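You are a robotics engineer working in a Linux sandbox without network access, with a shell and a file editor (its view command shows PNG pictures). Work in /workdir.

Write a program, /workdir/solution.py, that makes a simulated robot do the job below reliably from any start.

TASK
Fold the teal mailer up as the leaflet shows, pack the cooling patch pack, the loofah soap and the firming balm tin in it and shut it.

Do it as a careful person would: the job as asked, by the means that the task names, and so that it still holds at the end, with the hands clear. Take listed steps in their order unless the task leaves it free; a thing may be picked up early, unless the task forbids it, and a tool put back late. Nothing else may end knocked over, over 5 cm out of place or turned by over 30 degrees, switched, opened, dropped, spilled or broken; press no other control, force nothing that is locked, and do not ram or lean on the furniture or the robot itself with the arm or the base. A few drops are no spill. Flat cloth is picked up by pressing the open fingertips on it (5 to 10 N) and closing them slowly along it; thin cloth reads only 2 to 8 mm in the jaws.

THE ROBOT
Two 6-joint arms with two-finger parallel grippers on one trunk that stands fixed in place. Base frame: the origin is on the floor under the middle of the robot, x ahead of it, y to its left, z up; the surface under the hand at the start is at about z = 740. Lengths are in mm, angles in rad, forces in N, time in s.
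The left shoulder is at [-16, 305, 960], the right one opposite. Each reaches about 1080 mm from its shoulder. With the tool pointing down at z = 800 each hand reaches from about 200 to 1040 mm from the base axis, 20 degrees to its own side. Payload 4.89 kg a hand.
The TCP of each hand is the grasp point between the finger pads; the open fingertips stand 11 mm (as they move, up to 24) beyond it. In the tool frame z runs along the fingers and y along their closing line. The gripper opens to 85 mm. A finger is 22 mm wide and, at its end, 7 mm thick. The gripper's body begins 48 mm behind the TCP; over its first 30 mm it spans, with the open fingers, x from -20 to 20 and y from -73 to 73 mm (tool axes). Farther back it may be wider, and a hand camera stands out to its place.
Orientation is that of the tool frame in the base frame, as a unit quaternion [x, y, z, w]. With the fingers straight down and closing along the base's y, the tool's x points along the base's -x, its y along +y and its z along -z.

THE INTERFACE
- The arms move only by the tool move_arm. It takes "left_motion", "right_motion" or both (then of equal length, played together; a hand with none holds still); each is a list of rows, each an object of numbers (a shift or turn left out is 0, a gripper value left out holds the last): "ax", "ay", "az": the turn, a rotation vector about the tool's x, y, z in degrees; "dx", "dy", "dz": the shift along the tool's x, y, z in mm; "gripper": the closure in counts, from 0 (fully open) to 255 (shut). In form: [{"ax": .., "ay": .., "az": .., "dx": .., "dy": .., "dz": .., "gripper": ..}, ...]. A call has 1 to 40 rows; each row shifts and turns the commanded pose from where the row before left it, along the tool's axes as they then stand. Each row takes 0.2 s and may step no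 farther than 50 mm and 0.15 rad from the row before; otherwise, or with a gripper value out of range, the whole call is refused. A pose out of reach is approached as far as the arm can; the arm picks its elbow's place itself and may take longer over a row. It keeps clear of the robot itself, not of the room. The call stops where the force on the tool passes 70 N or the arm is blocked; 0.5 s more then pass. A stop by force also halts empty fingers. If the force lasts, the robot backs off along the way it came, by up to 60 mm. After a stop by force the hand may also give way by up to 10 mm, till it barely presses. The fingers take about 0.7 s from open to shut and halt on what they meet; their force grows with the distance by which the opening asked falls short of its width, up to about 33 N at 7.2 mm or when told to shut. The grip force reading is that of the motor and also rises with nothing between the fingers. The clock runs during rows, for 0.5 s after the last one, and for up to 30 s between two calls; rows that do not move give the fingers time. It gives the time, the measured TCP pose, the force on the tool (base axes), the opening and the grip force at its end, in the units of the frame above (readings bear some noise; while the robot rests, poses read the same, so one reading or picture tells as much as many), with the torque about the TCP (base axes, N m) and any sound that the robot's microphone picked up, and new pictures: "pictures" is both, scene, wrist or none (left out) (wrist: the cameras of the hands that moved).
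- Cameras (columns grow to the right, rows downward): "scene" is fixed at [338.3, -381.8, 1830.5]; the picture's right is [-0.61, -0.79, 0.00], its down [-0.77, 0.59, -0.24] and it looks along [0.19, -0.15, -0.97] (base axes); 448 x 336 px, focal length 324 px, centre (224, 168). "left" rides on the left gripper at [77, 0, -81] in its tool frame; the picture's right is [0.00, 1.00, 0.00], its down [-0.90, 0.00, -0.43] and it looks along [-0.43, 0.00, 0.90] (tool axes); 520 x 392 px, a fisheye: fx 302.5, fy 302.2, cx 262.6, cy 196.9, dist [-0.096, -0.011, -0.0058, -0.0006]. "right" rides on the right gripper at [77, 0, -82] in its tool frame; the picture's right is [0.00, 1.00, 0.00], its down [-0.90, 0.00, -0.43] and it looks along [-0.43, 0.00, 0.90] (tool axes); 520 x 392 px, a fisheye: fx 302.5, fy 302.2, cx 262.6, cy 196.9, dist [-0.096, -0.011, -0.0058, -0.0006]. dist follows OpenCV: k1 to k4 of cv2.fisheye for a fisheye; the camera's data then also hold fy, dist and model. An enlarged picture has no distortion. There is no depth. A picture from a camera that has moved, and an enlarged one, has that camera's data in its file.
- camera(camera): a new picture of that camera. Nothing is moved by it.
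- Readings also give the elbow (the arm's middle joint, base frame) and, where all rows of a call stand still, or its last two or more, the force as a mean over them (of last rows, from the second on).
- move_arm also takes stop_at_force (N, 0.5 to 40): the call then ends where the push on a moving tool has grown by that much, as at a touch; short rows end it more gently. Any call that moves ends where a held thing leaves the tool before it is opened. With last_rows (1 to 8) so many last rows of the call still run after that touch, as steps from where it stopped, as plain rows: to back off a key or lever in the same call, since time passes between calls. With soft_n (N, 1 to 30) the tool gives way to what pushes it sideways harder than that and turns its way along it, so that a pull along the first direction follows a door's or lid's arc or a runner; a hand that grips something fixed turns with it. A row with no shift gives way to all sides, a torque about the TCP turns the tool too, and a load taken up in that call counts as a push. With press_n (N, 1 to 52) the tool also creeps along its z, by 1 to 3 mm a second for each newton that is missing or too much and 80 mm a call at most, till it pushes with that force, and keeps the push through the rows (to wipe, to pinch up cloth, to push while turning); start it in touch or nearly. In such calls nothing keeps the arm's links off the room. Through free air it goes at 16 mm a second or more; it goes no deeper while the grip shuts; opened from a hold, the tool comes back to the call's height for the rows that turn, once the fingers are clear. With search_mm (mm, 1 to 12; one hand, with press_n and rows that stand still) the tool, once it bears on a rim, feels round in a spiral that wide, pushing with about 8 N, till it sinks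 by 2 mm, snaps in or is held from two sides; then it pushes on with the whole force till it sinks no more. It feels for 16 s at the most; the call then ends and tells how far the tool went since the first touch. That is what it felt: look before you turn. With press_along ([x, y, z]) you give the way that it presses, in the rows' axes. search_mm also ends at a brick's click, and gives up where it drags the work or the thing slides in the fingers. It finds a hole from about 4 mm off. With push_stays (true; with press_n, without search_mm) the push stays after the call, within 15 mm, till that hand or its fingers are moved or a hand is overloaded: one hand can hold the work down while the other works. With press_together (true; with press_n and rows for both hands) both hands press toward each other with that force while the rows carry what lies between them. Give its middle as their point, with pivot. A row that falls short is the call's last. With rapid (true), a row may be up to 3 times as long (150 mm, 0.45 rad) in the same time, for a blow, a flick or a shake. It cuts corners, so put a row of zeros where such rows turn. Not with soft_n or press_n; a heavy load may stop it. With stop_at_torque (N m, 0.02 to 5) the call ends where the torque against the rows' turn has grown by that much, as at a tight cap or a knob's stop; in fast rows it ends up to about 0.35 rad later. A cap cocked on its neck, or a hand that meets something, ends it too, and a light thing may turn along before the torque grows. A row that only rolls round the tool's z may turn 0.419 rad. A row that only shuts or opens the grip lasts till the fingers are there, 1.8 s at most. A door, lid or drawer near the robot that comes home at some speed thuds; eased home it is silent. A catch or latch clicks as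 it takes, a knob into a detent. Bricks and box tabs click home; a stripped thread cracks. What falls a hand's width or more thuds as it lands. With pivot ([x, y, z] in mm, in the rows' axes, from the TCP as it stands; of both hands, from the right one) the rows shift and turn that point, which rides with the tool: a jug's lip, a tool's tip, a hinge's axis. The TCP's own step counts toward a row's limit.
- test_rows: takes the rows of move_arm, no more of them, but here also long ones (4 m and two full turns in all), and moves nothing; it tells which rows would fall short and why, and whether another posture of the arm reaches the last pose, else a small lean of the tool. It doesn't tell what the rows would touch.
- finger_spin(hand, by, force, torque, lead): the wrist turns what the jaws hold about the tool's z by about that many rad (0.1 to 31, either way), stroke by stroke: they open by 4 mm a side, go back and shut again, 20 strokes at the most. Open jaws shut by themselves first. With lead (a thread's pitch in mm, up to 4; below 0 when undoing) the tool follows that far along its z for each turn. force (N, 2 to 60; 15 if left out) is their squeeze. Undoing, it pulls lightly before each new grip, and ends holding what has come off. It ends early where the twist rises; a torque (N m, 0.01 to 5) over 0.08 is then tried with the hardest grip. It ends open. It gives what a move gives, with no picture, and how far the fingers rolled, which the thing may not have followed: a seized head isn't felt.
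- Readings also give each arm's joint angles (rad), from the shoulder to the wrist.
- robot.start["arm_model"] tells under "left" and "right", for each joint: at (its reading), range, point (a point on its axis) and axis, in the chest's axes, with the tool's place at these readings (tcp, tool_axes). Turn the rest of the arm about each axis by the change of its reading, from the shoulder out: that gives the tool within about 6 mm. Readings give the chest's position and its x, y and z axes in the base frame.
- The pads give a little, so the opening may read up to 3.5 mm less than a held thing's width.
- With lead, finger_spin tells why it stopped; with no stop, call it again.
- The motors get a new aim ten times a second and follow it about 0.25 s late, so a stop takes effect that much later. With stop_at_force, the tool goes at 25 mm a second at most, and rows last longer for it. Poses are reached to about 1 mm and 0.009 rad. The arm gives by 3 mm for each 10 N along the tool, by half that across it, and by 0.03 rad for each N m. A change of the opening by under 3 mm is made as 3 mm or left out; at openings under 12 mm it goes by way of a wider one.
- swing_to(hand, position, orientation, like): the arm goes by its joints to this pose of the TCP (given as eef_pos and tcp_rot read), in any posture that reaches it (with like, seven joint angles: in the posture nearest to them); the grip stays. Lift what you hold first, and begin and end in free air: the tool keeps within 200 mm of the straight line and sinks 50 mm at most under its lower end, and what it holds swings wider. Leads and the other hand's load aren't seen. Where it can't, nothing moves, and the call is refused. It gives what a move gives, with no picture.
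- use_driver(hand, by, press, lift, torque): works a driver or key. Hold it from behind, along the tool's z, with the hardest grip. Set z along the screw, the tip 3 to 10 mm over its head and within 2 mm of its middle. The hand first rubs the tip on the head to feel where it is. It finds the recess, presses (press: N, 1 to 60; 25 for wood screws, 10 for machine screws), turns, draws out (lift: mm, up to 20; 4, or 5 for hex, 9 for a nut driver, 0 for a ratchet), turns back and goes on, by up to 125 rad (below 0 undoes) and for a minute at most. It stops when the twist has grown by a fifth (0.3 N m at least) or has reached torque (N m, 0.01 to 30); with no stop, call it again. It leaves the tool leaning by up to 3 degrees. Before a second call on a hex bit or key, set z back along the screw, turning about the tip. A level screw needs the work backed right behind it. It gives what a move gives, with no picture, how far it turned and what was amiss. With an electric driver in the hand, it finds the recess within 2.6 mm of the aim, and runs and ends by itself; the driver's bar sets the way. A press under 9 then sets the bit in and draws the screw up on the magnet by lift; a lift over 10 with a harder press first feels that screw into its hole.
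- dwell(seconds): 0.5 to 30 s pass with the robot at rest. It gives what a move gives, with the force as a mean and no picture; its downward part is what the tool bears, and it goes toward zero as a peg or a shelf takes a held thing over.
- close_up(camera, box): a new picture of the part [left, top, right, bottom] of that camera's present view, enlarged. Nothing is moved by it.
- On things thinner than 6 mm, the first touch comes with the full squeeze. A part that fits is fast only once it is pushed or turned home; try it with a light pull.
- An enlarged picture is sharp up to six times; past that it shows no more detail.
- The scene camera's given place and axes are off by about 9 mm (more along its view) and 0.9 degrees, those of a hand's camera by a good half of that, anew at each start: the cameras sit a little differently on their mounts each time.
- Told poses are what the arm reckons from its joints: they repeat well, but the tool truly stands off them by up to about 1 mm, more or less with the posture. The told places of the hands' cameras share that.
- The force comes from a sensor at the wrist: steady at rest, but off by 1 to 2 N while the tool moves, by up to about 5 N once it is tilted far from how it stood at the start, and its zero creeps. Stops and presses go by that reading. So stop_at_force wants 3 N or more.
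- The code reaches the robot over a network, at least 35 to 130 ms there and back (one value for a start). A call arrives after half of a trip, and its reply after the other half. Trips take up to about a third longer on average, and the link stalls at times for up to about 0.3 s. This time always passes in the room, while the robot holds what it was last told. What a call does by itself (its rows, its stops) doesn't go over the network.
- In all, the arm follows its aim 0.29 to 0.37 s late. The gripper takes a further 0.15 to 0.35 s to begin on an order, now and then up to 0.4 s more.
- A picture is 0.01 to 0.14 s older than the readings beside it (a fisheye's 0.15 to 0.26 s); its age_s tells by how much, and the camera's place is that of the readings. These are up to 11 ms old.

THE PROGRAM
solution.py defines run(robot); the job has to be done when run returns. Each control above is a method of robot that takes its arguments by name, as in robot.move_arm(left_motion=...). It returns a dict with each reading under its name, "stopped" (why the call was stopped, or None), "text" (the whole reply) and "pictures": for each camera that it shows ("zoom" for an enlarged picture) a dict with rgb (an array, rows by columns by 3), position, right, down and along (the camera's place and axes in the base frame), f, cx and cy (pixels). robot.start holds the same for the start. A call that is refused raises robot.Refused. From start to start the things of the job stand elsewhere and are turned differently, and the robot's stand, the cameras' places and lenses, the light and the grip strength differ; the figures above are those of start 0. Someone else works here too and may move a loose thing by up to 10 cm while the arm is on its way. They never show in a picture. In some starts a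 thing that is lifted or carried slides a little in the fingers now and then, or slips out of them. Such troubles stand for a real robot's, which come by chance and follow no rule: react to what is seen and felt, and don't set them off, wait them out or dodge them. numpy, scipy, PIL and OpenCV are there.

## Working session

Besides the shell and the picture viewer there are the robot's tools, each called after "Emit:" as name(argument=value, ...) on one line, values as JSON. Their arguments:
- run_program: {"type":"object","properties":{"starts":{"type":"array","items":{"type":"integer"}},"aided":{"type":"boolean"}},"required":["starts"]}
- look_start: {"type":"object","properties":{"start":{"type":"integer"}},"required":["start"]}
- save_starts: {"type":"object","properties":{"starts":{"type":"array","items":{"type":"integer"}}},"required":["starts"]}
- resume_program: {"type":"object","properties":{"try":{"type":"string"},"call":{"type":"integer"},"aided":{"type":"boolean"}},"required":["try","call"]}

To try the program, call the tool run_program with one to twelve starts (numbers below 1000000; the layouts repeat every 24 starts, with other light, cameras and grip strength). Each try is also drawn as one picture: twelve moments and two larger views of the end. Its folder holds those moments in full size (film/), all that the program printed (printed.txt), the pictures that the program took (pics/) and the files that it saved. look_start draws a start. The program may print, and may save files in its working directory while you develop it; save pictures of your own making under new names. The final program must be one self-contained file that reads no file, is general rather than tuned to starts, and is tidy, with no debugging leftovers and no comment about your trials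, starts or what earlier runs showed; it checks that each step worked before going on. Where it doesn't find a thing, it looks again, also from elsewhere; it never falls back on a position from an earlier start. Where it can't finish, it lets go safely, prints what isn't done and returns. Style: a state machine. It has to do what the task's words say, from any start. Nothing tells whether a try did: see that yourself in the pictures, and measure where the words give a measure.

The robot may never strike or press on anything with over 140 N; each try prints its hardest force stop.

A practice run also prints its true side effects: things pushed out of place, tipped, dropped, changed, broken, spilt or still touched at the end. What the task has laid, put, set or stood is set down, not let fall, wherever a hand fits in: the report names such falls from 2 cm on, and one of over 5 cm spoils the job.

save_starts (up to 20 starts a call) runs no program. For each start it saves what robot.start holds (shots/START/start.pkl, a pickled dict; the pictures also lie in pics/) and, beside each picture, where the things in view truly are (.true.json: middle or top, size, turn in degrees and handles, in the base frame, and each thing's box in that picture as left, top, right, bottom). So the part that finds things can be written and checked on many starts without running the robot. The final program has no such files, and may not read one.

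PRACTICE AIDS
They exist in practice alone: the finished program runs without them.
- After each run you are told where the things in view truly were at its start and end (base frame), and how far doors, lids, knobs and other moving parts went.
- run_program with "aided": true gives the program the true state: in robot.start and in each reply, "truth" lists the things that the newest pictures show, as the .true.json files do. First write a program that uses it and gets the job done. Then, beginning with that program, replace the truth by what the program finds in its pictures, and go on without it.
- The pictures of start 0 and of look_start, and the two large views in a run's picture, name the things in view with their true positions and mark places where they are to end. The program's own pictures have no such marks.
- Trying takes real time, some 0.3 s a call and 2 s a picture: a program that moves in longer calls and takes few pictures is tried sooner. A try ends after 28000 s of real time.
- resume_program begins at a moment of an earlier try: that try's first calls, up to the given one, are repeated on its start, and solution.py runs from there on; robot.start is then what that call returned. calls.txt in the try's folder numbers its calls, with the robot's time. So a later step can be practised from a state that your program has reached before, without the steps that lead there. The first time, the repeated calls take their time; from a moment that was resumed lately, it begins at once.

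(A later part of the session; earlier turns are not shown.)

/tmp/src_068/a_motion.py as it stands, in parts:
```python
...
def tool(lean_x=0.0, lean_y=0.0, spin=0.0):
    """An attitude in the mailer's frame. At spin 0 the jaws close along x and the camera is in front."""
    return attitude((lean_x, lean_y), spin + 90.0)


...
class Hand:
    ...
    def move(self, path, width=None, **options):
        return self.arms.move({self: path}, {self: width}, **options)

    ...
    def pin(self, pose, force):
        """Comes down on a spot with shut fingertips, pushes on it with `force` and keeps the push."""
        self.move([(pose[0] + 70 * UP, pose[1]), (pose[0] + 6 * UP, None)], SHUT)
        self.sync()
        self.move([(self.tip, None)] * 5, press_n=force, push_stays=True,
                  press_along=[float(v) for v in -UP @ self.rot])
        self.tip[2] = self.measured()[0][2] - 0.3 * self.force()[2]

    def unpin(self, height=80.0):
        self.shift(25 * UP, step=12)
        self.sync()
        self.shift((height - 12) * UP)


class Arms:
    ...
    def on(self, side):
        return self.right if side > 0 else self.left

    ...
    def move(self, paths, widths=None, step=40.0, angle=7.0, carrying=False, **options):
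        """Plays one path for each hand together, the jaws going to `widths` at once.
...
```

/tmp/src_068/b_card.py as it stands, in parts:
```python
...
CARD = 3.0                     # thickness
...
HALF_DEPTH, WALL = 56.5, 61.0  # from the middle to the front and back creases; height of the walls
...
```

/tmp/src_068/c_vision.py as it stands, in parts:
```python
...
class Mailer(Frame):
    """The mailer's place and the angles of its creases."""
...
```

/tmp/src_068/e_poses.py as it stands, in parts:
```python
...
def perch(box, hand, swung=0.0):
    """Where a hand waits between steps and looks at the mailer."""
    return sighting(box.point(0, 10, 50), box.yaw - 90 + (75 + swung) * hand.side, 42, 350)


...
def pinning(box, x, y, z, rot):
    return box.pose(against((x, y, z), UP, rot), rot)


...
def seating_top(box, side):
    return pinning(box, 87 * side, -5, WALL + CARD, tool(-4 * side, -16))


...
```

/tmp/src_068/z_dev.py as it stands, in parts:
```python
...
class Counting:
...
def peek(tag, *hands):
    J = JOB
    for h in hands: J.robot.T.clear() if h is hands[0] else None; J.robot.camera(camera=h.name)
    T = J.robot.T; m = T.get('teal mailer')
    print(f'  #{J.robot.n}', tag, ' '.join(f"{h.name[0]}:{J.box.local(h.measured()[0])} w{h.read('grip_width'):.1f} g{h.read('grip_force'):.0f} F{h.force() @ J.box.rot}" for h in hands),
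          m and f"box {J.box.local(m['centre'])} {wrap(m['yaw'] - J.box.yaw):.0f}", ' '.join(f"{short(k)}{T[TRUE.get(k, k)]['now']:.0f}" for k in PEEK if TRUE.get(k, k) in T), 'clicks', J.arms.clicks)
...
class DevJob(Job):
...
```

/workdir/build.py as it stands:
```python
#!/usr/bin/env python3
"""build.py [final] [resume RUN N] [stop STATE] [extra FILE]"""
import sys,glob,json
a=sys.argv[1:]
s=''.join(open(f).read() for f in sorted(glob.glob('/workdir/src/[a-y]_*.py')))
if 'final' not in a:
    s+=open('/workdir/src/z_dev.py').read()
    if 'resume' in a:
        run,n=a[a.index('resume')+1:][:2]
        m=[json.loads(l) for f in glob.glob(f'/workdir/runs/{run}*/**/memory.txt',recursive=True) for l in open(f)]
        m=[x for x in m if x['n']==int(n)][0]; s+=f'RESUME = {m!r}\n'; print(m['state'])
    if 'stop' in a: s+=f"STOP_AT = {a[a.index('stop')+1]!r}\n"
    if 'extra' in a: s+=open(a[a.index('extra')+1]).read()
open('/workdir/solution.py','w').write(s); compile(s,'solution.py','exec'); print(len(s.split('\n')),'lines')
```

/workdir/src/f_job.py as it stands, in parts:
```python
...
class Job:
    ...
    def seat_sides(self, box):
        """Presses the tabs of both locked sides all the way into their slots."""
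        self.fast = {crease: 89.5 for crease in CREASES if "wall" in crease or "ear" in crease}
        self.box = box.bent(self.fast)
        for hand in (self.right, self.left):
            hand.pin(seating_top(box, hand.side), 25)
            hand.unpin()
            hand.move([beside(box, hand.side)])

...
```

Emit:
resume_program(try="068_start137", call=213, aided=true)

```text
start 137: the program ran to its end; ended at 558 s after 28 calls; force stops 0; side effects: none; picture: runs/069_start137/film.png
truly, at the start (base frame, mm): teal mailer middle [784.0, 70.0, 741.0], turned -131.0 degrees; cooling patch pack middle [743.0, 294.0, 749.0], turned -175.0 degrees; teal mailer inside top [787.0, 67.0, 743.0], turned -131.0 degrees; loofah soap middle [602.0, 255.0, 750.0], turned 46.0 degrees; firming balm tin middle [1016.0, -178.0, 749.0], turned 106.0 degrees; teal mailer right inner wall middle [659.0, -75.0, 741.0], turned to -0.0 degrees (shut 90.0, open 0.0); teal mailer left front ear middle [794.0, 213.0, 741.0], turned to -0.0 degrees (shut 90.0, open 0.0); teal mailer front wall middle [718.0, 126.0, 741.0], turned to 0.0 degrees (shut 90.0, open 0.0); wiring chart middle [874.0, 492.0, 873.0], turned 135.0 degrees; teal mailer right wall top middle [681.0, -50.0, 741.0], turned to -0.0 degrees (shut 90.0, open 0.0); teal mailer right outer wall middle [703.0, -24.0, 741.0], turned to -0.0 degrees (shut 90.0, open 0.0); teal mailer right front ear middle [644.0, 39.0, 741.0], turned to -0.0 degrees (shut 90.0, open 0.0); teal mailer right back ear middle [774.0, -73.0, 741.0], turned to 0.0 degrees (shut 90.0, open 0.0); teal mailer left outer wall middle [865.0, 164.0, 741.0], turned to -0.0 degrees (shut 90.0, open 0.0); teal mailer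 left wall top middle [887.0, 189.0, 741.0], turned to 0.0 degrees (shut 90.0, open 0.0); teal mailer left inner wall middle [908.0, 215.0, 741.0], turned to 0.0 degrees (shut 90.0, open 0.0)
truly, at the end (base frame, mm): teal mailer middle [674.0, 101.0, 741.0], turned -68.0 degrees; cooling patch pack middle [587.0, 443.0, 749.0], turned -177.0 degrees; teal mailer inside top [678.0, 102.0, 743.0], turned -68.0 degrees; loofah soap middle [483.0, 377.0, 750.0], turned -6.0 degrees; firming balm tin middle [1016.0, -178.0, 749.0], turned 106.0 degrees; teal mailer right lid wing middle [769.0, 26.0, 858.0], turned to -1.4 degrees (shut 90.0, open 0.0); teal mailer right wall top middle [708.0, 17.0, 802.0], turned to 93.3 degrees (shut 90.0, open 0.0); teal mailer lid middle [729.0, 123.0, 857.0], turned to -1.3 degrees (shut 90.0, open 0.0); teal mailer tuck flap middle [731.0, 124.0, 939.0], turned to 1.1 degrees (shut 90.0, open 0.0); teal mailer right inner wall middle [707.0, 21.0, 772.0], turned to 86.1 degrees (shut 90.0, open 0.0); teal mailer right outer wall middle [710.0, 14.0, 772.0], turned to 89.6 degrees (shut 90.0, open 0.0); teal mailer right front ear middle [679.0, 5.0, 771.0], turned to 89.5 degrees (shut 90.0, open 0.0); teal mailer front wall middle [622.0, 79.0, 772.0], turned to 89.3 degrees (shut 90.0, open 0.0); teal mailer back wall middle [727.0, 122.0, 772.0], turned to 89.3 degrees (shut 90.0, open 0.0); teal mailer left lid wing middle [690.0, 220.0, 858.0], turned to 0.2 degrees (shut 90.0, open 0.0); teal mailer left wall top middle [640.0, 184.0, 803.0], turned to 82.6 degrees (shut 90.0, open 0.0)
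truly, parts that move: teal mailer right inner wall turns from 90 (shut) to 0 (open) degrees: -0 at the start, -0 to 114.9 on the way, 86.1 at the end; teal mailer left front ear turns from 90 (shut) to 0 (open) degrees: -0 at the start, -9.9 to 140.5 on the way, 89.5 at the end; teal mailer front wall turns from 90 (shut) to 0 (open) degrees: 0 at the start, -3.1 to 139.7 on the way, 89.3 at the end; teal mailer right wall top turns from 90 (shut) to 0 (open) degrees: -0 at the start, -0.5 to 94.4 on the way, 93.3 at the end; teal mailer right outer wall turns from 90 (shut) to 0 (open) degrees: -0 at the start, -0 to 90.4 on the way, 89.6 at the end; teal mailer right front ear turns from 90 (shut) to 0 (open) degrees: -0 at the start, -9.9 to 140 on the way, 89.5 at the end; teal mailer right back ear turns from 90 (shut) to 0 (open) degrees: 0 at the start, -14.6 to 137.2 on the way, 89.5 at the end; teal mailer left outer wall turns from 90 (shut) to 0 (open) degrees: -0 at the start, -0 to 90.4 on the way, 89.6 at the end
```

```bash
cd /workdir; cat runs/069_start137/log.txt
```

```text
  #4 before l:[-114.8  -25.5  246. ] w84.8 g0 F[-0.6  0.7 -0.4] r:[119.4 -28.7 251. ] w85.1 g0 F[-0.4 -0.2 -0.8] box [0. 0. 1.] 0 LWT83 LIW97 RWT82 RIW98 clicks 0
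  #8 pinned 25 l:[-115.1  -26.   246.6] w84.8 g0 F[-0.6  0.7  0.2] r:[87.  -4.5 66. ] w0.0 g24 F[-0.4 -3.3 22.2] box [0. 0. 2.] 0 RWT89 RIW91 clicks 0
  #12 unpinned l:[-114.9  -25.5  246.1] w84.8 g0 F[-0.2  0.4  0.5] r:[ 87.8  -5.2 147. ] w0.0 g27 F[-0.2  0.1  0.3] box [0. 0. 1.] 0 RWT90 RIW90 clicks 0
  #16 pinned 33 l:[-115.1  -26.2  246.7] w84.8 g0 F[-0.5  0.3  0.5] r:[86.5 -4.5 65.5] w0.0 g24 F[-0.1 -5.3 30.6] box [0.4 0.9 2. ] 0 RWT94 RIW86 clicks 0
  #20 unpinned l:[-114.9  -25.5  246.1] w84.8 g0 F[-1.5  0.2  1. ] r:[ 87.6  -4.2 141. ] w0.0 g27 F[0.7 0.9 1.1] box [0.4 0.9 1. ] 0 RWT93 RIW86 clicks 0
  #24 pinned 42 l:[-115.4  -27.2  246.9] w84.8 g0 F[-0.9  0.6  0.8] r:[86.4 -5.2 65.1] w0.0 g24 F[ 0.  -7.4 38.1] box [0. 0. 1.] 0 RWT94 RIW86 clicks 0
  #28 unpinned l:[-115.1  -26.4  246.1] w84.8 g0 F[-0.4  0.3  0.4] r:[ 86.9  -5.7 136.4] w0.0 g27 F[-0.3 -0.8  1. ] box [0. 0. 1.] 0 RWT93 RIW86 clicks 0
```

```bash
cd /workdir; cat > /tmp/x2.py <<'EOF'
TESTS = [(1, 90, -4), (-1, 84.5, -4)]
def run(robot):
    global JOB
    s = JOB = DevJob(Counting(robot))
    s.robot.camera(camera='left'); s.robot.camera(camera='right')
    for side, x, lean in TESTS:
        hand, other = s.arms.on(side), s.arms.on(-side)
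        m = s.robot.T['teal mailer']
        box = s.box = Mailer(m['centre'], m['yaw'])
        hand.pin(pinning(box, x * side, -5, WALL + CARD, tool(lean * side, -16)), 36)
        peek(f'pinned {side} {x} {lean}', other, hand)
        hand.unpin()
        hand.move([perch(box, hand)])
        peek('unpinned', other, hand)
EOF
./build.py extra /tmp/x2.py
```

```text
1821 lines
```

Emit:
resume_program(try="068_start137", call=213, aided=true)

```text
start 137: the program ran to its end; ended at 561 s after 20 calls; force stops 0; side effects: none; picture: runs/070_start137/film.png
truly, at the start (base frame, mm): teal mailer middle [784.0, 70.0, 741.0], turned -131.0 degrees; cooling patch pack middle [743.0, 294.0, 749.0], turned -175.0 degrees; teal mailer inside top [787.0, 67.0, 743.0], turned -131.0 degrees; loofah soap middle [602.0, 255.0, 750.0], turned 46.0 degrees; firming balm tin middle [1016.0, -178.0, 749.0], turned 106.0 degrees; teal mailer right inner wall middle [659.0, -75.0, 741.0], turned to -0.0 degrees (shut 90.0, open 0.0); teal mailer left front ear middle [794.0, 213.0, 741.0], turned to -0.0 degrees (shut 90.0, open 0.0); teal mailer front wall middle [718.0, 126.0, 741.0], turned to 0.0 degrees (shut 90.0, open 0.0); wiring chart middle [874.0, 492.0, 873.0], turned 135.0 degrees; teal mailer right wall top middle [681.0, -50.0, 741.0], turned to -0.0 degrees (shut 90.0, open 0.0); teal mailer right outer wall middle [703.0, -24.0, 741.0], turned to -0.0 degrees (shut 90.0, open 0.0); teal mailer right front ear middle [644.0, 39.0, 741.0], turned to -0.0 degrees (shut 90.0, open 0.0); teal mailer right back ear middle [774.0, -73.0, 741.0], turned to 0.0 degrees (shut 90.0, open 0.0); teal mailer left outer wall middle [865.0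, 164.0, 741.0], turned to -0.0 degrees (shut 90.0, open 0.0); teal mailer left wall top middle [887.0, 189.0, 741.0], turned to 0.0 degrees (shut 90.0, open 0.0); teal mailer left inner wall middle [908.0, 215.0, 741.0], turned to 0.0 degrees (shut 90.0, open 0.0)
truly, at the end (base frame, mm): teal mailer middle [671.0, 104.0, 742.0], turned -68.0 degrees; cooling patch pack middle [587.0, 443.0, 749.0], turned -177.0 degrees; teal mailer inside top [675.0, 106.0, 743.0], turned -68.0 degrees; loofah soap middle [483.0, 377.0, 750.0], turned -6.0 degrees; firming balm tin middle [1016.0, -178.0, 749.0], turned 106.0 degrees; teal mailer tuck flap middle [728.0, 127.0, 939.0], turned to 1.1 degrees (shut 90.0, open 0.0); teal mailer left lid wing middle [688.0, 223.0, 858.0], turned to 0.2 degrees (shut 90.0, open 0.0); teal mailer right lid wing middle [765.0, 29.0, 858.0], turned to -1.4 degrees (shut 90.0, open 0.0); teal mailer left wall top middle [638.0, 188.0, 802.0], turned to 95.0 degrees (shut 90.0, open 0.0); teal mailer lid middle [726.0, 126.0, 857.0], turned to -1.2 degrees (shut 90.0, open 0.0); teal mailer right wall top middle [704.0, 20.0, 802.0], turned to 93.7 degrees (shut 90.0, open 0.0); teal mailer left outer wall middle [637.0, 191.0, 772.0], turned to 89.6 degrees (shut 90.0, open 0.0); teal mailer left front ear middle [608.0, 176.0, 771.0], turned to 89.5 degrees (shut 90.0, open 0.0); teal mailer right outer wall middle [706.0, 17.0, 772.0], turned to 89.6 degrees (shut 90.0, open 0.0); teal mailer left inner wall middle [639.0, 185.0, 772.0], turned to 85.4 degrees (shut 90.0, open 0.0); teal mailer right front ear middle [675.0, 9.0, 771.0], turned to 89.5 degrees (shut 90.0, open 0.0)
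truly, parts that move: teal mailer right inner wall turns from 90 (shut) to 0 (open) degrees: -0 at the start, -0 to 97.5 on the way, 85.6 at the end; teal mailer left front ear turns from 90 (shut) to 0 (open) degrees: -0 at the start, -0 to 89.5 on the way, 89.5 at the end; teal mailer front wall turns from 90 (shut) to 0 (open) degrees: 0 at the start, 0 to 89.3 on the way, 89.3 at the end; teal mailer right wall top turns from 90 (shut) to 0 (open) degrees: -0 at the start, -0 to 94.9 on the way, 93.7 at the end; teal mailer right outer wall turns from 90 (shut) to 0 (open) degrees: -0 at the start, -0 to 89.6 on the way, 89.6 at the end; teal mailer right front ear turns from 90 (shut) to 0 (open) degrees: -0 at the start, -0 to 89.5 on the way, 89.5 at the end; teal mailer right back ear turns from 90 (shut) to 0 (open) degrees: 0 at the start, 0 to 0 on the way, 0 at the end; teal mailer left outer wall turns from 90 (shut) to 0 (open) degrees: -0 at the start, -0 to 89.7 on the way, 89.6 at the end
```

```bash
cd /workdir; cat runs/070_start137/log.txt
```

```text
  #6 pinned 1 90 -4 l:[-114.8  -26.3  246.7] w84.8 g0 F[-0.9  0.6 -0.3] r:[89.7 -4.4 65.8] w0.0 g24 F[-0.1 -4.4 32.5] box [0.4 0.9 2. ] 0 LWT83 RWT95 RIW86 clicks 0
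  #11 unpinned l:[-114.8  -25.7  246. ] w84.8 g0 F[-0.3  0.4  0.8] r:[116.8 -21.6 246.4] w85.1 g0 F[ 0.2 -0.8 -0.6] box [1.3 0.6 1. ] 0 LWT83 LIW97 RWT94 RIW86 clicks 0
  #15 pinned -1 84.5 -4 r:[115.3 -23.  247. ] w85.1 g0 F[ 0.7 -0.6  0.3] l:[-83.2  -5.9  58.7] w0.0 g26 F[-3.1 -7.1 29.1] box [-4.8 -1.3  1. ] 0 LWT95 LIW85 RWT94 RIW86 clicks 0
  #20 unpinned r:[115.7 -22.2 246.8] w85.1 g0 F[ 0.4 -0.7  0. ] l:[-117.1  -21.1  247. ] w85.1 g0 F[-0.7  1.  -0.2] box [-4.8 -1.3  2. ] 0 LWT95 LIW85 RWT94 RIW86 clicks 0
```

```bash
cd /workdir; sed -i 's/pinning(box, 87 \* side, -5, WALL + CARD, tool(-4 \* side, -16))/pinning(box, 89 * side, -5, WALL + CARD, tool(-4 * side, -16))/' src/e_poses.py; sed -i 's/hand.pin(seating_top(box, hand.side), 25)/hand.pin(seating_top(box, hand.side), 36)/' src/f_job.py; diff -r src /tmp/src_068; ./build.py final; cp -r src /tmp/src_071
```

```text
diff -r src/e_poses.py /tmp/src_068/e_poses.py
80c80
<     return pinning(box, 89 * side, -5, WALL + CARD, tool(-4 * side, -16))
---
>     return pinning(box, 87 * side, -5, WALL + CARD, tool(-4 * side, -16))
diff -r src/f_job.py /tmp/src_068/f_job.py
519c519
<             hand.pin(seating_top(box, hand.side), 36)
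---
>             hand.pin(seating_top(box, hand.side), 25)
1699 lines
```

Emit:
run_program(starts=[144,145,146,147,148,149,150,151,152,153,154,155])

```text
start 144: the program ran to its end; ended at 796 s after 360 calls; force stops 0; side effects: none; picture: runs/071_start144/film.png
truly, at the start (base frame, mm): teal mailer middle [440.0, -509.0, 741.0], turned -79.0 degrees; cooling patch pack middle [679.0, -121.0, 749.0], turned 96.0 degrees; teal mailer inside top [444.0, -508.0, 743.0], turned -79.0 degrees; loofah soap middle [416.0, -99.0, 750.0], turned 50.0 degrees; firming balm tin middle [506.0, -909.0, 749.0], turned 130.0 degrees; teal mailer right outer wall middle [463.0, -631.0, 741.0], turned to -0.0 degrees (shut 90.0, open 0.0); teal mailer right wall top middle [469.0, -664.0, 741.0], turned to 0.0 degrees (shut 90.0, open 0.0); teal mailer right back ear middle [546.0, -606.0, 741.0], turned to 0.0 degrees (shut 90.0, open 0.0); teal mailer right front ear middle [377.0, -637.0, 741.0], turned to -0.0 degrees (shut 90.0, open 0.0); teal mailer right inner wall middle [476.0, -697.0, 741.0], turned to 0.0 degrees (shut 90.0, open 0.0); teal mailer back wall middle [526.0, -493.0, 741.0], turned to -0.0 degrees (shut 90.0, open 0.0); teal mailer front wall middle [355.0, -525.0, 741.0], turned to 0.0 degrees (shut 90.0, open 0.0); teal mailer right lid wing middle [630.0, -580.0, 741.0], turned to 0.0 degrees (shut 90.0, open 0.0); teal mailer lid middle [610.0, -477.0, 741.0], turned to -0.0 degrees (shut 90.0, open 0.0); teal mailer left outer wall middle [418.0, -387.0, 741.0], turned to -0.0 degrees (shut 90.0, open 0.0); teal mailer left back ear middle [504.0, -380.0, 741.0], turned to 0.0 degrees (shut 90.0, open 0.0)
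truly, at the end (base frame, mm): teal mailer left wall top middle [530.0, 9.0, 802.0], turned to 93.7 degrees (shut 90.0, open 0.0); teal mailer right wall top middle [527.0, -172.0, 802.0], turned to 92.9 degrees (shut 90.0, open 0.0); teal mailer left lid wing middle [531.0, 0.0, 778.0], turned to 90.6 degrees (shut 90.0, open 0.0); teal mailer right lid wing middle [528.0, -164.0, 778.0], turned to 89.3 degrees (shut 90.0, open 0.0); teal mailer left outer wall middle [530.0, 12.0, 772.0], turned to 89.6 degrees (shut 90.0, open 0.0); teal mailer right outer wall middle [527.0, -175.0, 772.0], turned to 89.6 degrees (shut 90.0, open 0.0); teal mailer left inner wall middle [530.0, 5.0, 772.0], turned to 85.6 degrees (shut 90.0, open 0.0); teal mailer right inner wall middle [527.0, -168.0, 772.0], turned to 86.4 degrees (shut 90.0, open 0.0); teal mailer lid middle [529.0, -82.0, 801.0], turned to 90.5 degrees (shut 90.0, open 0.0); teal mailer tuck flap middle [475.0, -81.0, 772.0], turned to 89.1 degrees (shut 90.0, open 0.0); teal mailer front wall middle [472.0, -81.0, 772.0], turned to 89.2 degrees (shut 90.0, open 0.0); teal mailer back wall middle [585.0, -83.0, 772.0], turned to 91.1 degrees (shut 90.0, open 0.0); wiring chart middle [866.0, -170.0, 873.0], turned 90.0 degrees
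truly, parts that move: teal mailer right outer wall turns from 90 (shut) to 0 (open) degrees: -0 at the start, -0 to 90.4 on the way, 89.6 at the end; teal mailer right wall top turns from 90 (shut) to 0 (open) degrees: 0 at the start, -0.6 to 94.2 on the way, 92.9 at the end; teal mailer right back ear turns from 90 (shut) to 0 (open) degrees: 0 at the start, -11.5 to 138.5 on the way, 89.5 at the end; teal mailer right front ear turns from 90 (shut) to 0 (open) degrees: -0 at the start, -10.1 to 140.2 on the way, 89.5 at the end; teal mailer right inner wall turns from 90 (shut) to 0 (open) degrees: 0 at the start, 0 to 121 on the way, 86.4 at the end; teal mailer back wall turns from 90 (shut) to 0 (open) degrees: -0 at the start, -0.4 to 141.6 on the way, 91.1 at the end; teal mailer front wall turns from 90 (shut) to 0 (open) degrees: 0 at the start, -3.2 to 139.7 on the way, 89.2 at the end; teal mailer right lid wing turns from 90 (shut) to 0 (open) degrees: 0 at the start, 0 to 157.2 on the way, 89.3 at the end
Setback while trying to clear the way for the blank: the loofah soap doesn't sit square in the jaws
Setback while trying to clear the way for the blank: the loofah soap lies elsewhere now
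Setback while trying to slide the blank to the table's edge: the fingertip caught on something
Setback while trying to slide the blank to the table's edge: the fingertip caught on something
The mailer is folded, packed and shut.

start 145: the program ran to its end; ended at 864 s after 401 calls; force stops 0; side effects: none; picture: runs/071_start145/film.png
truly, at the start (base frame, mm): teal mailer middle [770.0, -36.0, 741.0], turned -39.0 degrees; cooling patch pack middle [673.0, 277.0, 749.0], turned 142.0 degrees; teal mailer inside top [772.0, -33.0, 743.0], turned -39.0 degrees; loofah soap middle [496.0, 221.0, 750.0], turned -152.0 degrees; firming balm tin middle [1045.0, -287.0, 749.0], turned -103.0 degrees; wiring chart middle [839.0, 457.0, 873.0], turned 135.0 degrees; teal mailer left lid wing middle [798.0, 164.0, 741.0], turned to 0.0 degrees (shut 90.0, open 0.0); teal mailer left back ear middle [734.0, 102.0, 741.0], turned to 0.0 degrees (shut 90.0, open 0.0); teal mailer left inner wall middle [621.0, 84.0, 741.0], turned to 0.0 degrees (shut 90.0, open 0.0); teal mailer front wall middle [715.0, -104.0, 741.0], turned to 0.0 degrees (shut 90.0, open 0.0); teal mailer left wall top middle [647.0, 63.0, 741.0], turned to 0.0 degrees (shut 90.0, open 0.0); teal mailer left outer wall middle [673.0, 42.0, 741.0], turned to -0.0 degrees (shut 90.0, open 0.0); teal mailer right front ear middle [805.0, -175.0, 741.0], turned to -0.0 degrees (shut 90.0, open 0.0); teal mailer left front ear middle [627.0, -31.0, 741.0], turned to -0.0 degrees (shut 90.0, open 0.0); teal mailer lid middle [878.0, 98.0, 741.0], turned to -0.0 degrees (shut 90.0, open 0.0); teal mailer tuck flap middle [930.0, 161.0, 741.0], turned to -0.0 degrees (shut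 90.0, open 0.0)
truly, at the end (base frame, mm): teal mailer left wall top middle [660.0, 129.0, 802.0], turned to 92.9 degrees (shut 90.0, open 0.0); teal mailer right wall top middle [718.0, -42.0, 802.0], turned to 90.5 degrees (shut 90.0, open 0.0); teal mailer left lid wing middle [663.0, 122.0, 778.0], turned to 89.5 degrees (shut 90.0, open 0.0); teal mailer right lid wing middle [716.0, -34.0, 778.0], turned to 89.3 degrees (shut 90.0, open 0.0); teal mailer left outer wall middle [659.0, 132.0, 772.0], turned to 89.6 degrees (shut 90.0, open 0.0); teal mailer left inner wall middle [661.0, 125.0, 772.0], turned to 86.4 degrees (shut 90.0, open 0.0); teal mailer right outer wall middle [719.0, -45.0, 772.0], turned to 89.5 degrees (shut 90.0, open 0.0); teal mailer right inner wall middle [717.0, -38.0, 772.0], turned to 88.8 degrees (shut 90.0, open 0.0); teal mailer lid middle [689.0, 44.0, 800.0], turned to 91.2 degrees (shut 90.0, open 0.0); teal mailer front wall middle [635.0, 25.0, 772.0], turned to 89.2 degrees (shut 90.0, open 0.0); teal mailer back wall middle [742.0, 62.0, 772.0], turned to 91.1 degrees (shut 90.0, open 0.0); wiring chart middle [839.0, 457.0, 873.0], turned 135.0 degrees
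truly, parts that move: teal mailer left lid wing turns from 90 (shut) to 0 (open) degrees: 0 at the start, -1.4 to 155.3 on the way, 89.5 at the end; teal mailer left back ear turns from 90 (shut) to 0 (open) degrees: 0 at the start, -13.8 to 135.4 on the way, 89.5 at the end; teal mailer left inner wall turns from 90 (shut) to 0 (open) degrees: 0 at the start, 0 to 108 on the way, 86.4 at the end; teal mailer front wall turns from 90 (shut) to 0 (open) degrees: 0 at the start, -3.4 to 140.4 on the way, 89.2 at the end; teal mailer left wall top turns from 90 (shut) to 0 (open) degrees: 0 at the start, 0 to 98.7 on the way, 92.9 at the end; teal mailer left outer wall turns from 90 (shut) to 0 (open) degrees: -0 at the start, -0 to 90.4 on the way, 89.6 at the end; teal mailer right front ear turns from 90 (shut) to 0 (open) degrees: -0 at the start, -11.6 to 139.3 on the way, 89.5 at the end; teal mailer left front ear turns from 90 (shut) to 0 (open) degrees: -0 at the start, -11.6 to 139.2 on the way, 89.5 at the end
Setback while trying to slide the blank to the table's edge: the fingertip caught on something
Setback while trying to pack the goods: stopped in row 4 (left hand): the held thing left the tool; the commanded pose is now the measured one
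Setback while trying to pack the goods: the cooling patch pack doesn't sit square in the jaws
Setback while trying to pack the goods: the cooling patch pack lies elsewhere now
The mailer is folded, packed and shut.

start 146: the program ran to its end; ended at 1426 s after 673 calls; force stops 0; side effects: kit soap on the floor; picture: runs/071_start146/film.png
truly, at the start (base frame, mm): teal mailer middle [591.0, -465.0, 741.0], turned -75.0 degrees; cooling patch pack middle [679.0, -155.0, 749.0], turned -106.0 degrees; teal mailer inside top [595.0, -464.0, 743.0], turned -75.0 degrees; loofah soap middle [515.0, -193.0, 750.0], turned -62.0 degrees; firming balm tin middle [757.0, -728.0, 749.0], turned -37.0 degrees; teal mailer front wall middle [507.0, -487.0, 741.0], turned to 0.0 degrees (shut 90.0, open 0.0); teal mailer right front ear middle [537.0, -598.0, 741.0], turned to -0.0 degrees (shut 90.0, open 0.0); teal mailer left inner wall middle [542.0, -280.0, 741.0], turned to 0.0 degrees (shut 90.0, open 0.0); teal mailer left front ear middle [479.0, -376.0, 741.0], turned to -0.0 degrees (shut 90.0, open 0.0); teal mailer left wall top middle [550.0, -313.0, 741.0], turned to 0.0 degrees (shut 90.0, open 0.0); teal mailer right outer wall middle [622.0, -585.0, 741.0], turned to -0.0 degrees (shut 90.0, open 0.0); teal mailer left outer wall middle [559.0, -345.0, 741.0], turned to -0.0 degrees (shut 90.0, open 0.0); teal mailer right wall top middle [631.0, -618.0, 741.0], turned to 0.0 degrees (shut 90.0, open 0.0); teal mailer right inner wall middle [640.0, -650.0, 741.0], turned to 0.0 degrees (shut 90.0, open 0.0); teal mailer back wall middle [675.0, -443.0, 741.0], turned to -0.0 degrees (shut 90.0, open 0.0); teal mailer left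 back ear middle [644.0, -332.0, 741.0], turned to 0.0 degrees (shut 90.0, open 0.0)
truly, at the end (base frame, mm): teal mailer middle [535.0, -132.0, 741.0], turned -91.0 degrees; cooling patch pack middle [547.0, -77.0, 752.0], turned 176.0 degrees; teal mailer inside top [539.0, -132.0, 743.0], turned -91.0 degrees; loofah soap middle [555.0, 132.0, 22.0], turned -136.0 degrees; firming balm tin middle [562.0, -188.0, 753.0], turned -12.0 degrees; teal mailer tuck flap middle [597.0, -133.0, 939.0], turned to 1.3 degrees (shut 90.0, open 0.0); teal mailer left lid wing middle [595.0, -29.0, 858.0], turned to 0.0 degrees (shut 90.0, open 0.0); teal mailer lid middle [594.0, -133.0, 857.0], turned to -1.3 degrees (shut 90.0, open 0.0); teal mailer right lid wing middle [593.0, -237.0, 858.0], turned to 0.0 degrees (shut 90.0, open 0.0); teal mailer left wall top middle [536.0, -42.0, 802.0], turned to 93.7 degrees (shut 90.0, open 0.0); teal mailer back wall middle [592.0, -133.0, 772.0], turned to 89.3 degrees (shut 90.0, open 0.0); teal mailer left inner wall middle [536.0, -46.0, 772.0], turned to 85.6 degrees (shut 90.0, open 0.0); teal mailer left outer wall middle [536.0, -39.0, 772.0], turned to 89.6 degrees (shut 90.0, open 0.0); teal mailer right wall top middle [534.0, -223.0, 802.0], turned to 93.5 degrees (shut 90.0, open 0.0); teal mailer front wall middle [478.0, -132.0, 772.0], turned to 89.4 degrees (shut 90.0, open 0.0); teal mailer right inner wall middle [534.0, -219.0, 772.0], turned to 85.9 degrees (shut 90.0, open 0.0)
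truly, parts that move: teal mailer front wall turns from 90 (shut) to 0 (open) degrees: 0 at the start, -3.2 to 141.1 on the way, 89.4 at the end; teal mailer right front ear turns from 90 (shut) to 0 (open) degrees: -0 at the start, -12.9 to 141.7 on the way, 89.5 at the end; teal mailer left inner wall turns from 90 (shut) to 0 (open) degrees: 0 at the start, 0 to 106.5 on the way, 85.6 at the end; teal mailer left front ear turns from 90 (shut) to 0 (open) degrees: -0 at the start, -12.9 to 136.1 on the way, 89.5 at the end; teal mailer left wall top turns from 90 (shut) to 0 (open) degrees: 0 at the start, 0 to 99.2 on the way, 93.7 at the end; teal mailer right outer wall turns from 90 (shut) to 0 (open) degrees: -0 at the start, -0 to 90.4 on the way, 89.6 at the end; teal mailer left outer wall turns from 90 (shut) to 0 (open) degrees: -0 at the start, -0 to 90.4 on the way, 89.6 at the end; teal mailer right wall top turns from 90 (shut) to 0 (open) degrees: 0 at the start, -0.5 to 94.6 on the way, 93.5 at the end
Setback while trying to clear the way for the blank: the loofah soap lies elsewhere now
Setback while trying to slide the blank to the table's edge: the fingertip caught on something
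Setback while trying to slide the blank to the table's edge: the fingertip caught on something
Setback while trying to pack the goods: the loofah soap isn't seen
Setback while trying to pack the goods: the loofah soap isn't seen
Setback while trying to pack the goods: the loofah soap isn't seen
Setback while trying to pack the goods: the loofah soap isn't seen
Setback while trying to pack the goods: the loofah soap isn't seen
Setback while trying to pack the goods: the loofah soap isn't seen
Setback while trying to pack the goods: the loofah soap isn't seen
Setback while trying to pack the goods: the loofah soap isn't seen
Setback while trying to pack the goods: the loofah soap isn't seen
Setback while trying to pack the goods: the loofah soap isn't seen
Setback while trying to pack the goods: the loofah soap isn't seen
Setback while trying to pack the goods: the loofah soap isn't seen
Setback while trying to pack the goods: the loofah soap isn't seen
Setback while trying to pack the goods: the loofah soap isn't seen
Setback while trying to pack the goods: the loofah soap isn't seen
Setback while trying to pack the goods: the loofah soap isn't seen
Setback while trying to pack the goods: the loofah soap isn't seen
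Setback while trying to pack the goods: the loofah soap isn't seen
Not done: pack the goods; fold the lid's wings in; bend the flap; shut the lid

start 147: the program ran to its end; ended at 851 s after 370 calls; force stops 0; side effects: none; picture: runs/071_start147/film.png
truly, at the start (base frame, mm): teal mailer middle [766.0, -60.0, 741.0], turned -154.0 degrees; cooling patch pack middle [610.0, 188.0, 749.0], turned -83.0 degrees; teal mailer inside top [768.0, -64.0, 743.0], turned -154.0 degrees; loofah soap middle [520.0, 115.0, 750.0], turned 171.0 degrees; firming balm tin middle [1009.0, -318.0, 749.0], turned 73.0 degrees; wiring chart middle [803.0, 351.0, 873.0], turned 135.0 degrees; teal mailer right inner wall middle [595.0, -145.0, 741.0], turned to 0.0 degrees (shut 90.0, open 0.0); teal mailer right wall top middle [625.0, -131.0, 741.0], turned to 0.0 degrees (shut 90.0, open 0.0); teal mailer right outer wall middle [655.0, -115.0, 741.0], turned to -0.0 degrees (shut 90.0, open 0.0); teal mailer right back ear middle [701.0, -188.0, 741.0], turned to 0.0 degrees (shut 90.0, open 0.0); teal mailer right front ear middle [625.0, -35.0, 741.0], turned to -0.0 degrees (shut 90.0, open 0.0); teal mailer right lid wing middle [750.0, -262.0, 741.0], turned to 0.0 degrees (shut 90.0, open 0.0); teal mailer back wall middle [805.0, -138.0, 741.0], turned to -0.0 degrees (shut 90.0, open 0.0); teal mailer left front ear middle [830.0, 68.0, 741.0], turned to -0.0 degrees (shut 90.0, open 0.0); teal mailer front wall middle [727.0, 17.0, 741.0], turned to 0.0 degrees (shut 90.0, open 0.0); teal mailer lid middle [843.0, -214.0, 741.0], turned to -0.0 degrees (shut 90.0, open 0.0)
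truly, at the end (base frame, mm): teal mailer left wall top middle [622.0, 25.0, 802.0], turned to 93.7 degrees (shut 90.0, open 0.0); teal mailer right wall top middle [679.0, -146.0, 802.0], turned to 91.4 degrees (shut 90.0, open 0.0); teal mailer left lid wing middle [625.0, 18.0, 778.0], turned to 89.3 degrees (shut 90.0, open 0.0); teal mailer right lid wing middle [677.0, -138.0, 778.0], turned to 88.5 degrees (shut 90.0, open 0.0); teal mailer left outer wall middle [621.0, 29.0, 772.0], turned to 89.6 degrees (shut 90.0, open 0.0); teal mailer left inner wall middle [623.0, 22.0, 772.0], turned to 85.6 degrees (shut 90.0, open 0.0); teal mailer right outer wall middle [680.0, -149.0, 772.0], turned to 89.6 degrees (shut 90.0, open 0.0); teal mailer right inner wall middle [678.0, -142.0, 772.0], turned to 88.4 degrees (shut 90.0, open 0.0); teal mailer lid middle [651.0, -60.0, 800.0], turned to 91.2 degrees (shut 90.0, open 0.0); teal mailer front wall middle [596.0, -78.0, 772.0], turned to 89.2 degrees (shut 90.0, open 0.0); teal mailer tuck flap middle [599.0, -77.0, 771.0], turned to 88.4 degrees (shut 90.0, open 0.0); teal mailer back wall middle [704.0, -43.0, 772.0], turned to 91.2 degrees (shut 90.0, open 0.0); wiring chart middle [803.0, 351.0, 873.0], turned 135.0 degrees
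truly, parts that move: teal mailer right inner wall turns from 90 (shut) to 0 (open) degrees: 0 at the start, 0 to 117.4 on the way, 88.4 at the end; teal mailer right wall top turns from 90 (shut) to 0 (open) degrees: 0 at the start, -0.5 to 92 on the way, 91.4 at the end; teal mailer right outer wall turns from 90 (shut) to 0 (open) degrees: -0 at the start, -0 to 90.4 on the way, 89.6 at the end; teal mailer right back ear turns from 90 (shut) to 0 (open) degrees: 0 at the start, -11 to 137.2 on the way, 89.5 at the end; teal mailer right front ear turns from 90 (shut) to 0 (open) degrees: -0 at the start, -8 to 138.7 on the way, 89.5 at the end; teal mailer right lid wing turns from 90 (shut) to 0 (open) degrees: 0 at the start, 0 to 157.8 on the way, 88.5 at the end; teal mailer back wall turns from 90 (shut) to 0 (open) degrees: -0 at the start, -0.4 to 141.4 on the way, 91.2 at the end; teal mailer left front ear turns from 90 (shut) to 0 (open) degrees: -0 at the start, -8 to 137.9 on the way, 89.5 at the end
Setback while trying to pack the goods: the firming balm tin doesn't sit square in the jaws
Setback while trying to pack the goods: the firming balm tin lies elsewhere now
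The mailer is folded, packed and shut.

start 148: the program ran to its end; ended at 867 s after 376 calls; force stops 0; side effects: none; picture: runs/071_start148/film.png
truly, at the start (base frame, mm): teal mailer middle [508.0, -613.0, 741.0], turned -76.0 degrees; cooling patch pack middle [625.0, -136.0, 749.0], turned -6.0 degrees; teal mailer inside top [512.0, -612.0, 743.0], turned -76.0 degrees; loofah soap middle [499.0, -265.0, 750.0], turned 148.0 degrees; firming balm tin middle [677.0, -863.0, 749.0], turned 173.0 degrees; teal mailer back wall middle [592.0, -592.0, 741.0], turned to -0.0 degrees (shut 90.0, open 0.0); teal mailer front wall middle [424.0, -635.0, 741.0], turned to 0.0 degrees (shut 90.0, open 0.0); teal mailer right outer wall middle [539.0, -734.0, 741.0], turned to -0.0 degrees (shut 90.0, open 0.0); teal mailer left outer wall middle [477.0, -493.0, 741.0], turned to -0.0 degrees (shut 90.0, open 0.0); teal mailer right back ear middle [620.0, -703.0, 741.0], turned to 0.0 degrees (shut 90.0, open 0.0); teal mailer left back ear middle [562.0, -481.0, 741.0], turned to 0.0 degrees (shut 90.0, open 0.0); teal mailer right front ear middle [454.0, -746.0, 741.0], turned to -0.0 degrees (shut 90.0, open 0.0); teal mailer left front ear middle [396.0, -524.0, 741.0], turned to -0.0 degrees (shut 90.0, open 0.0); teal mailer right wall top middle [548.0, -766.0, 741.0], turned to 0.0 degrees (shut 90.0, open 0.0); teal mailer lid middle [675.0, -570.0, 741.0], turned to -0.0 degrees (shut 90.0, open 0.0); teal mailer left wall top middle [469.0, -461.0, 741.0], turned to 0.0 degrees (shut 90.0, open 0.0)
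truly, at the end (base frame, mm): teal mailer left wall top middle [523.0, -102.0, 802.0], turned to 92.9 degrees (shut 90.0, open 0.0); teal mailer right wall top middle [522.0, -283.0, 802.0], turned to 93.6 degrees (shut 90.0, open 0.0); teal mailer left lid wing middle [524.0, -110.0, 778.0], turned to 90.3 degrees (shut 90.0, open 0.0); teal mailer right lid wing middle [523.0, -275.0, 778.0], turned to 89.0 degrees (shut 90.0, open 0.0); teal mailer left outer wall middle [523.0, -99.0, 772.0], turned to 89.6 degrees (shut 90.0, open 0.0); teal mailer right outer wall middle [522.0, -286.0, 772.0], turned to 89.6 degrees (shut 90.0, open 0.0); teal mailer left inner wall middle [523.0, -106.0, 772.0], turned to 86.5 degrees (shut 90.0, open 0.0); teal mailer right inner wall middle [522.0, -279.0, 772.0], turned to 85.7 degrees (shut 90.0, open 0.0); teal mailer lid middle [523.0, -192.0, 800.0], turned to 91.2 degrees (shut 90.0, open 0.0); teal mailer front wall middle [466.0, -192.0, 772.0], turned to 89.2 degrees (shut 90.0, open 0.0); teal mailer tuck flap middle [469.0, -192.0, 771.0], turned to 88.3 degrees (shut 90.0, open 0.0); teal mailer back wall middle [579.0, -193.0, 772.0], turned to 91.1 degrees (shut 90.0, open 0.0)
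truly, parts that move: teal mailer back wall turns from 90 (shut) to 0 (open) degrees: -0 at the start, -0.5 to 141.8 on the way, 91.1 at the end; teal mailer front wall turns from 90 (shut) to 0 (open) degrees: 0 at the start, -3.3 to 140.5 on the way, 89.2 at the end; teal mailer right outer wall turns from 90 (shut) to 0 (open) degrees: -0 at the start, -0 to 90.4 on the way, 89.6 at the end; teal mailer left outer wall turns from 90 (shut) to 0 (open) degrees: -0 at the start, -0 to 90.4 on the way, 89.6 at the end; teal mailer right back ear turns from 90 (shut) to 0 (open) degrees: 0 at the start, -12 to 134.6 on the way, 89.5 at the end; teal mailer left back ear turns from 90 (shut) to 0 (open) degrees: 0 at the start, -12 to 136.1 on the way, 89.5 at the end; teal mailer right front ear turns from 90 (shut) to 0 (open) degrees: -0 at the start, -11.7 to 144.8 on the way, 89.5 at the end; teal mailer left front ear turns from 90 (shut) to 0 (open) degrees: -0 at the start, -11.7 to 137.5 on the way, 89.5 at the end
Setback while trying to slide the blank to the table's edge: the fingertip caught on something
Setback while trying to pack the goods: stopped in row 14 (right hand): the held thing left the tool; the commanded pose is now the measured one
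Setback while trying to pack the goods: the loofah soap lies elsewhere now
The mailer is folded, packed and shut.

start 149: the program ran to its end; ended at 754 s after 333 calls; force stops 0; side effects: none; picture: runs/071_start149/film.png
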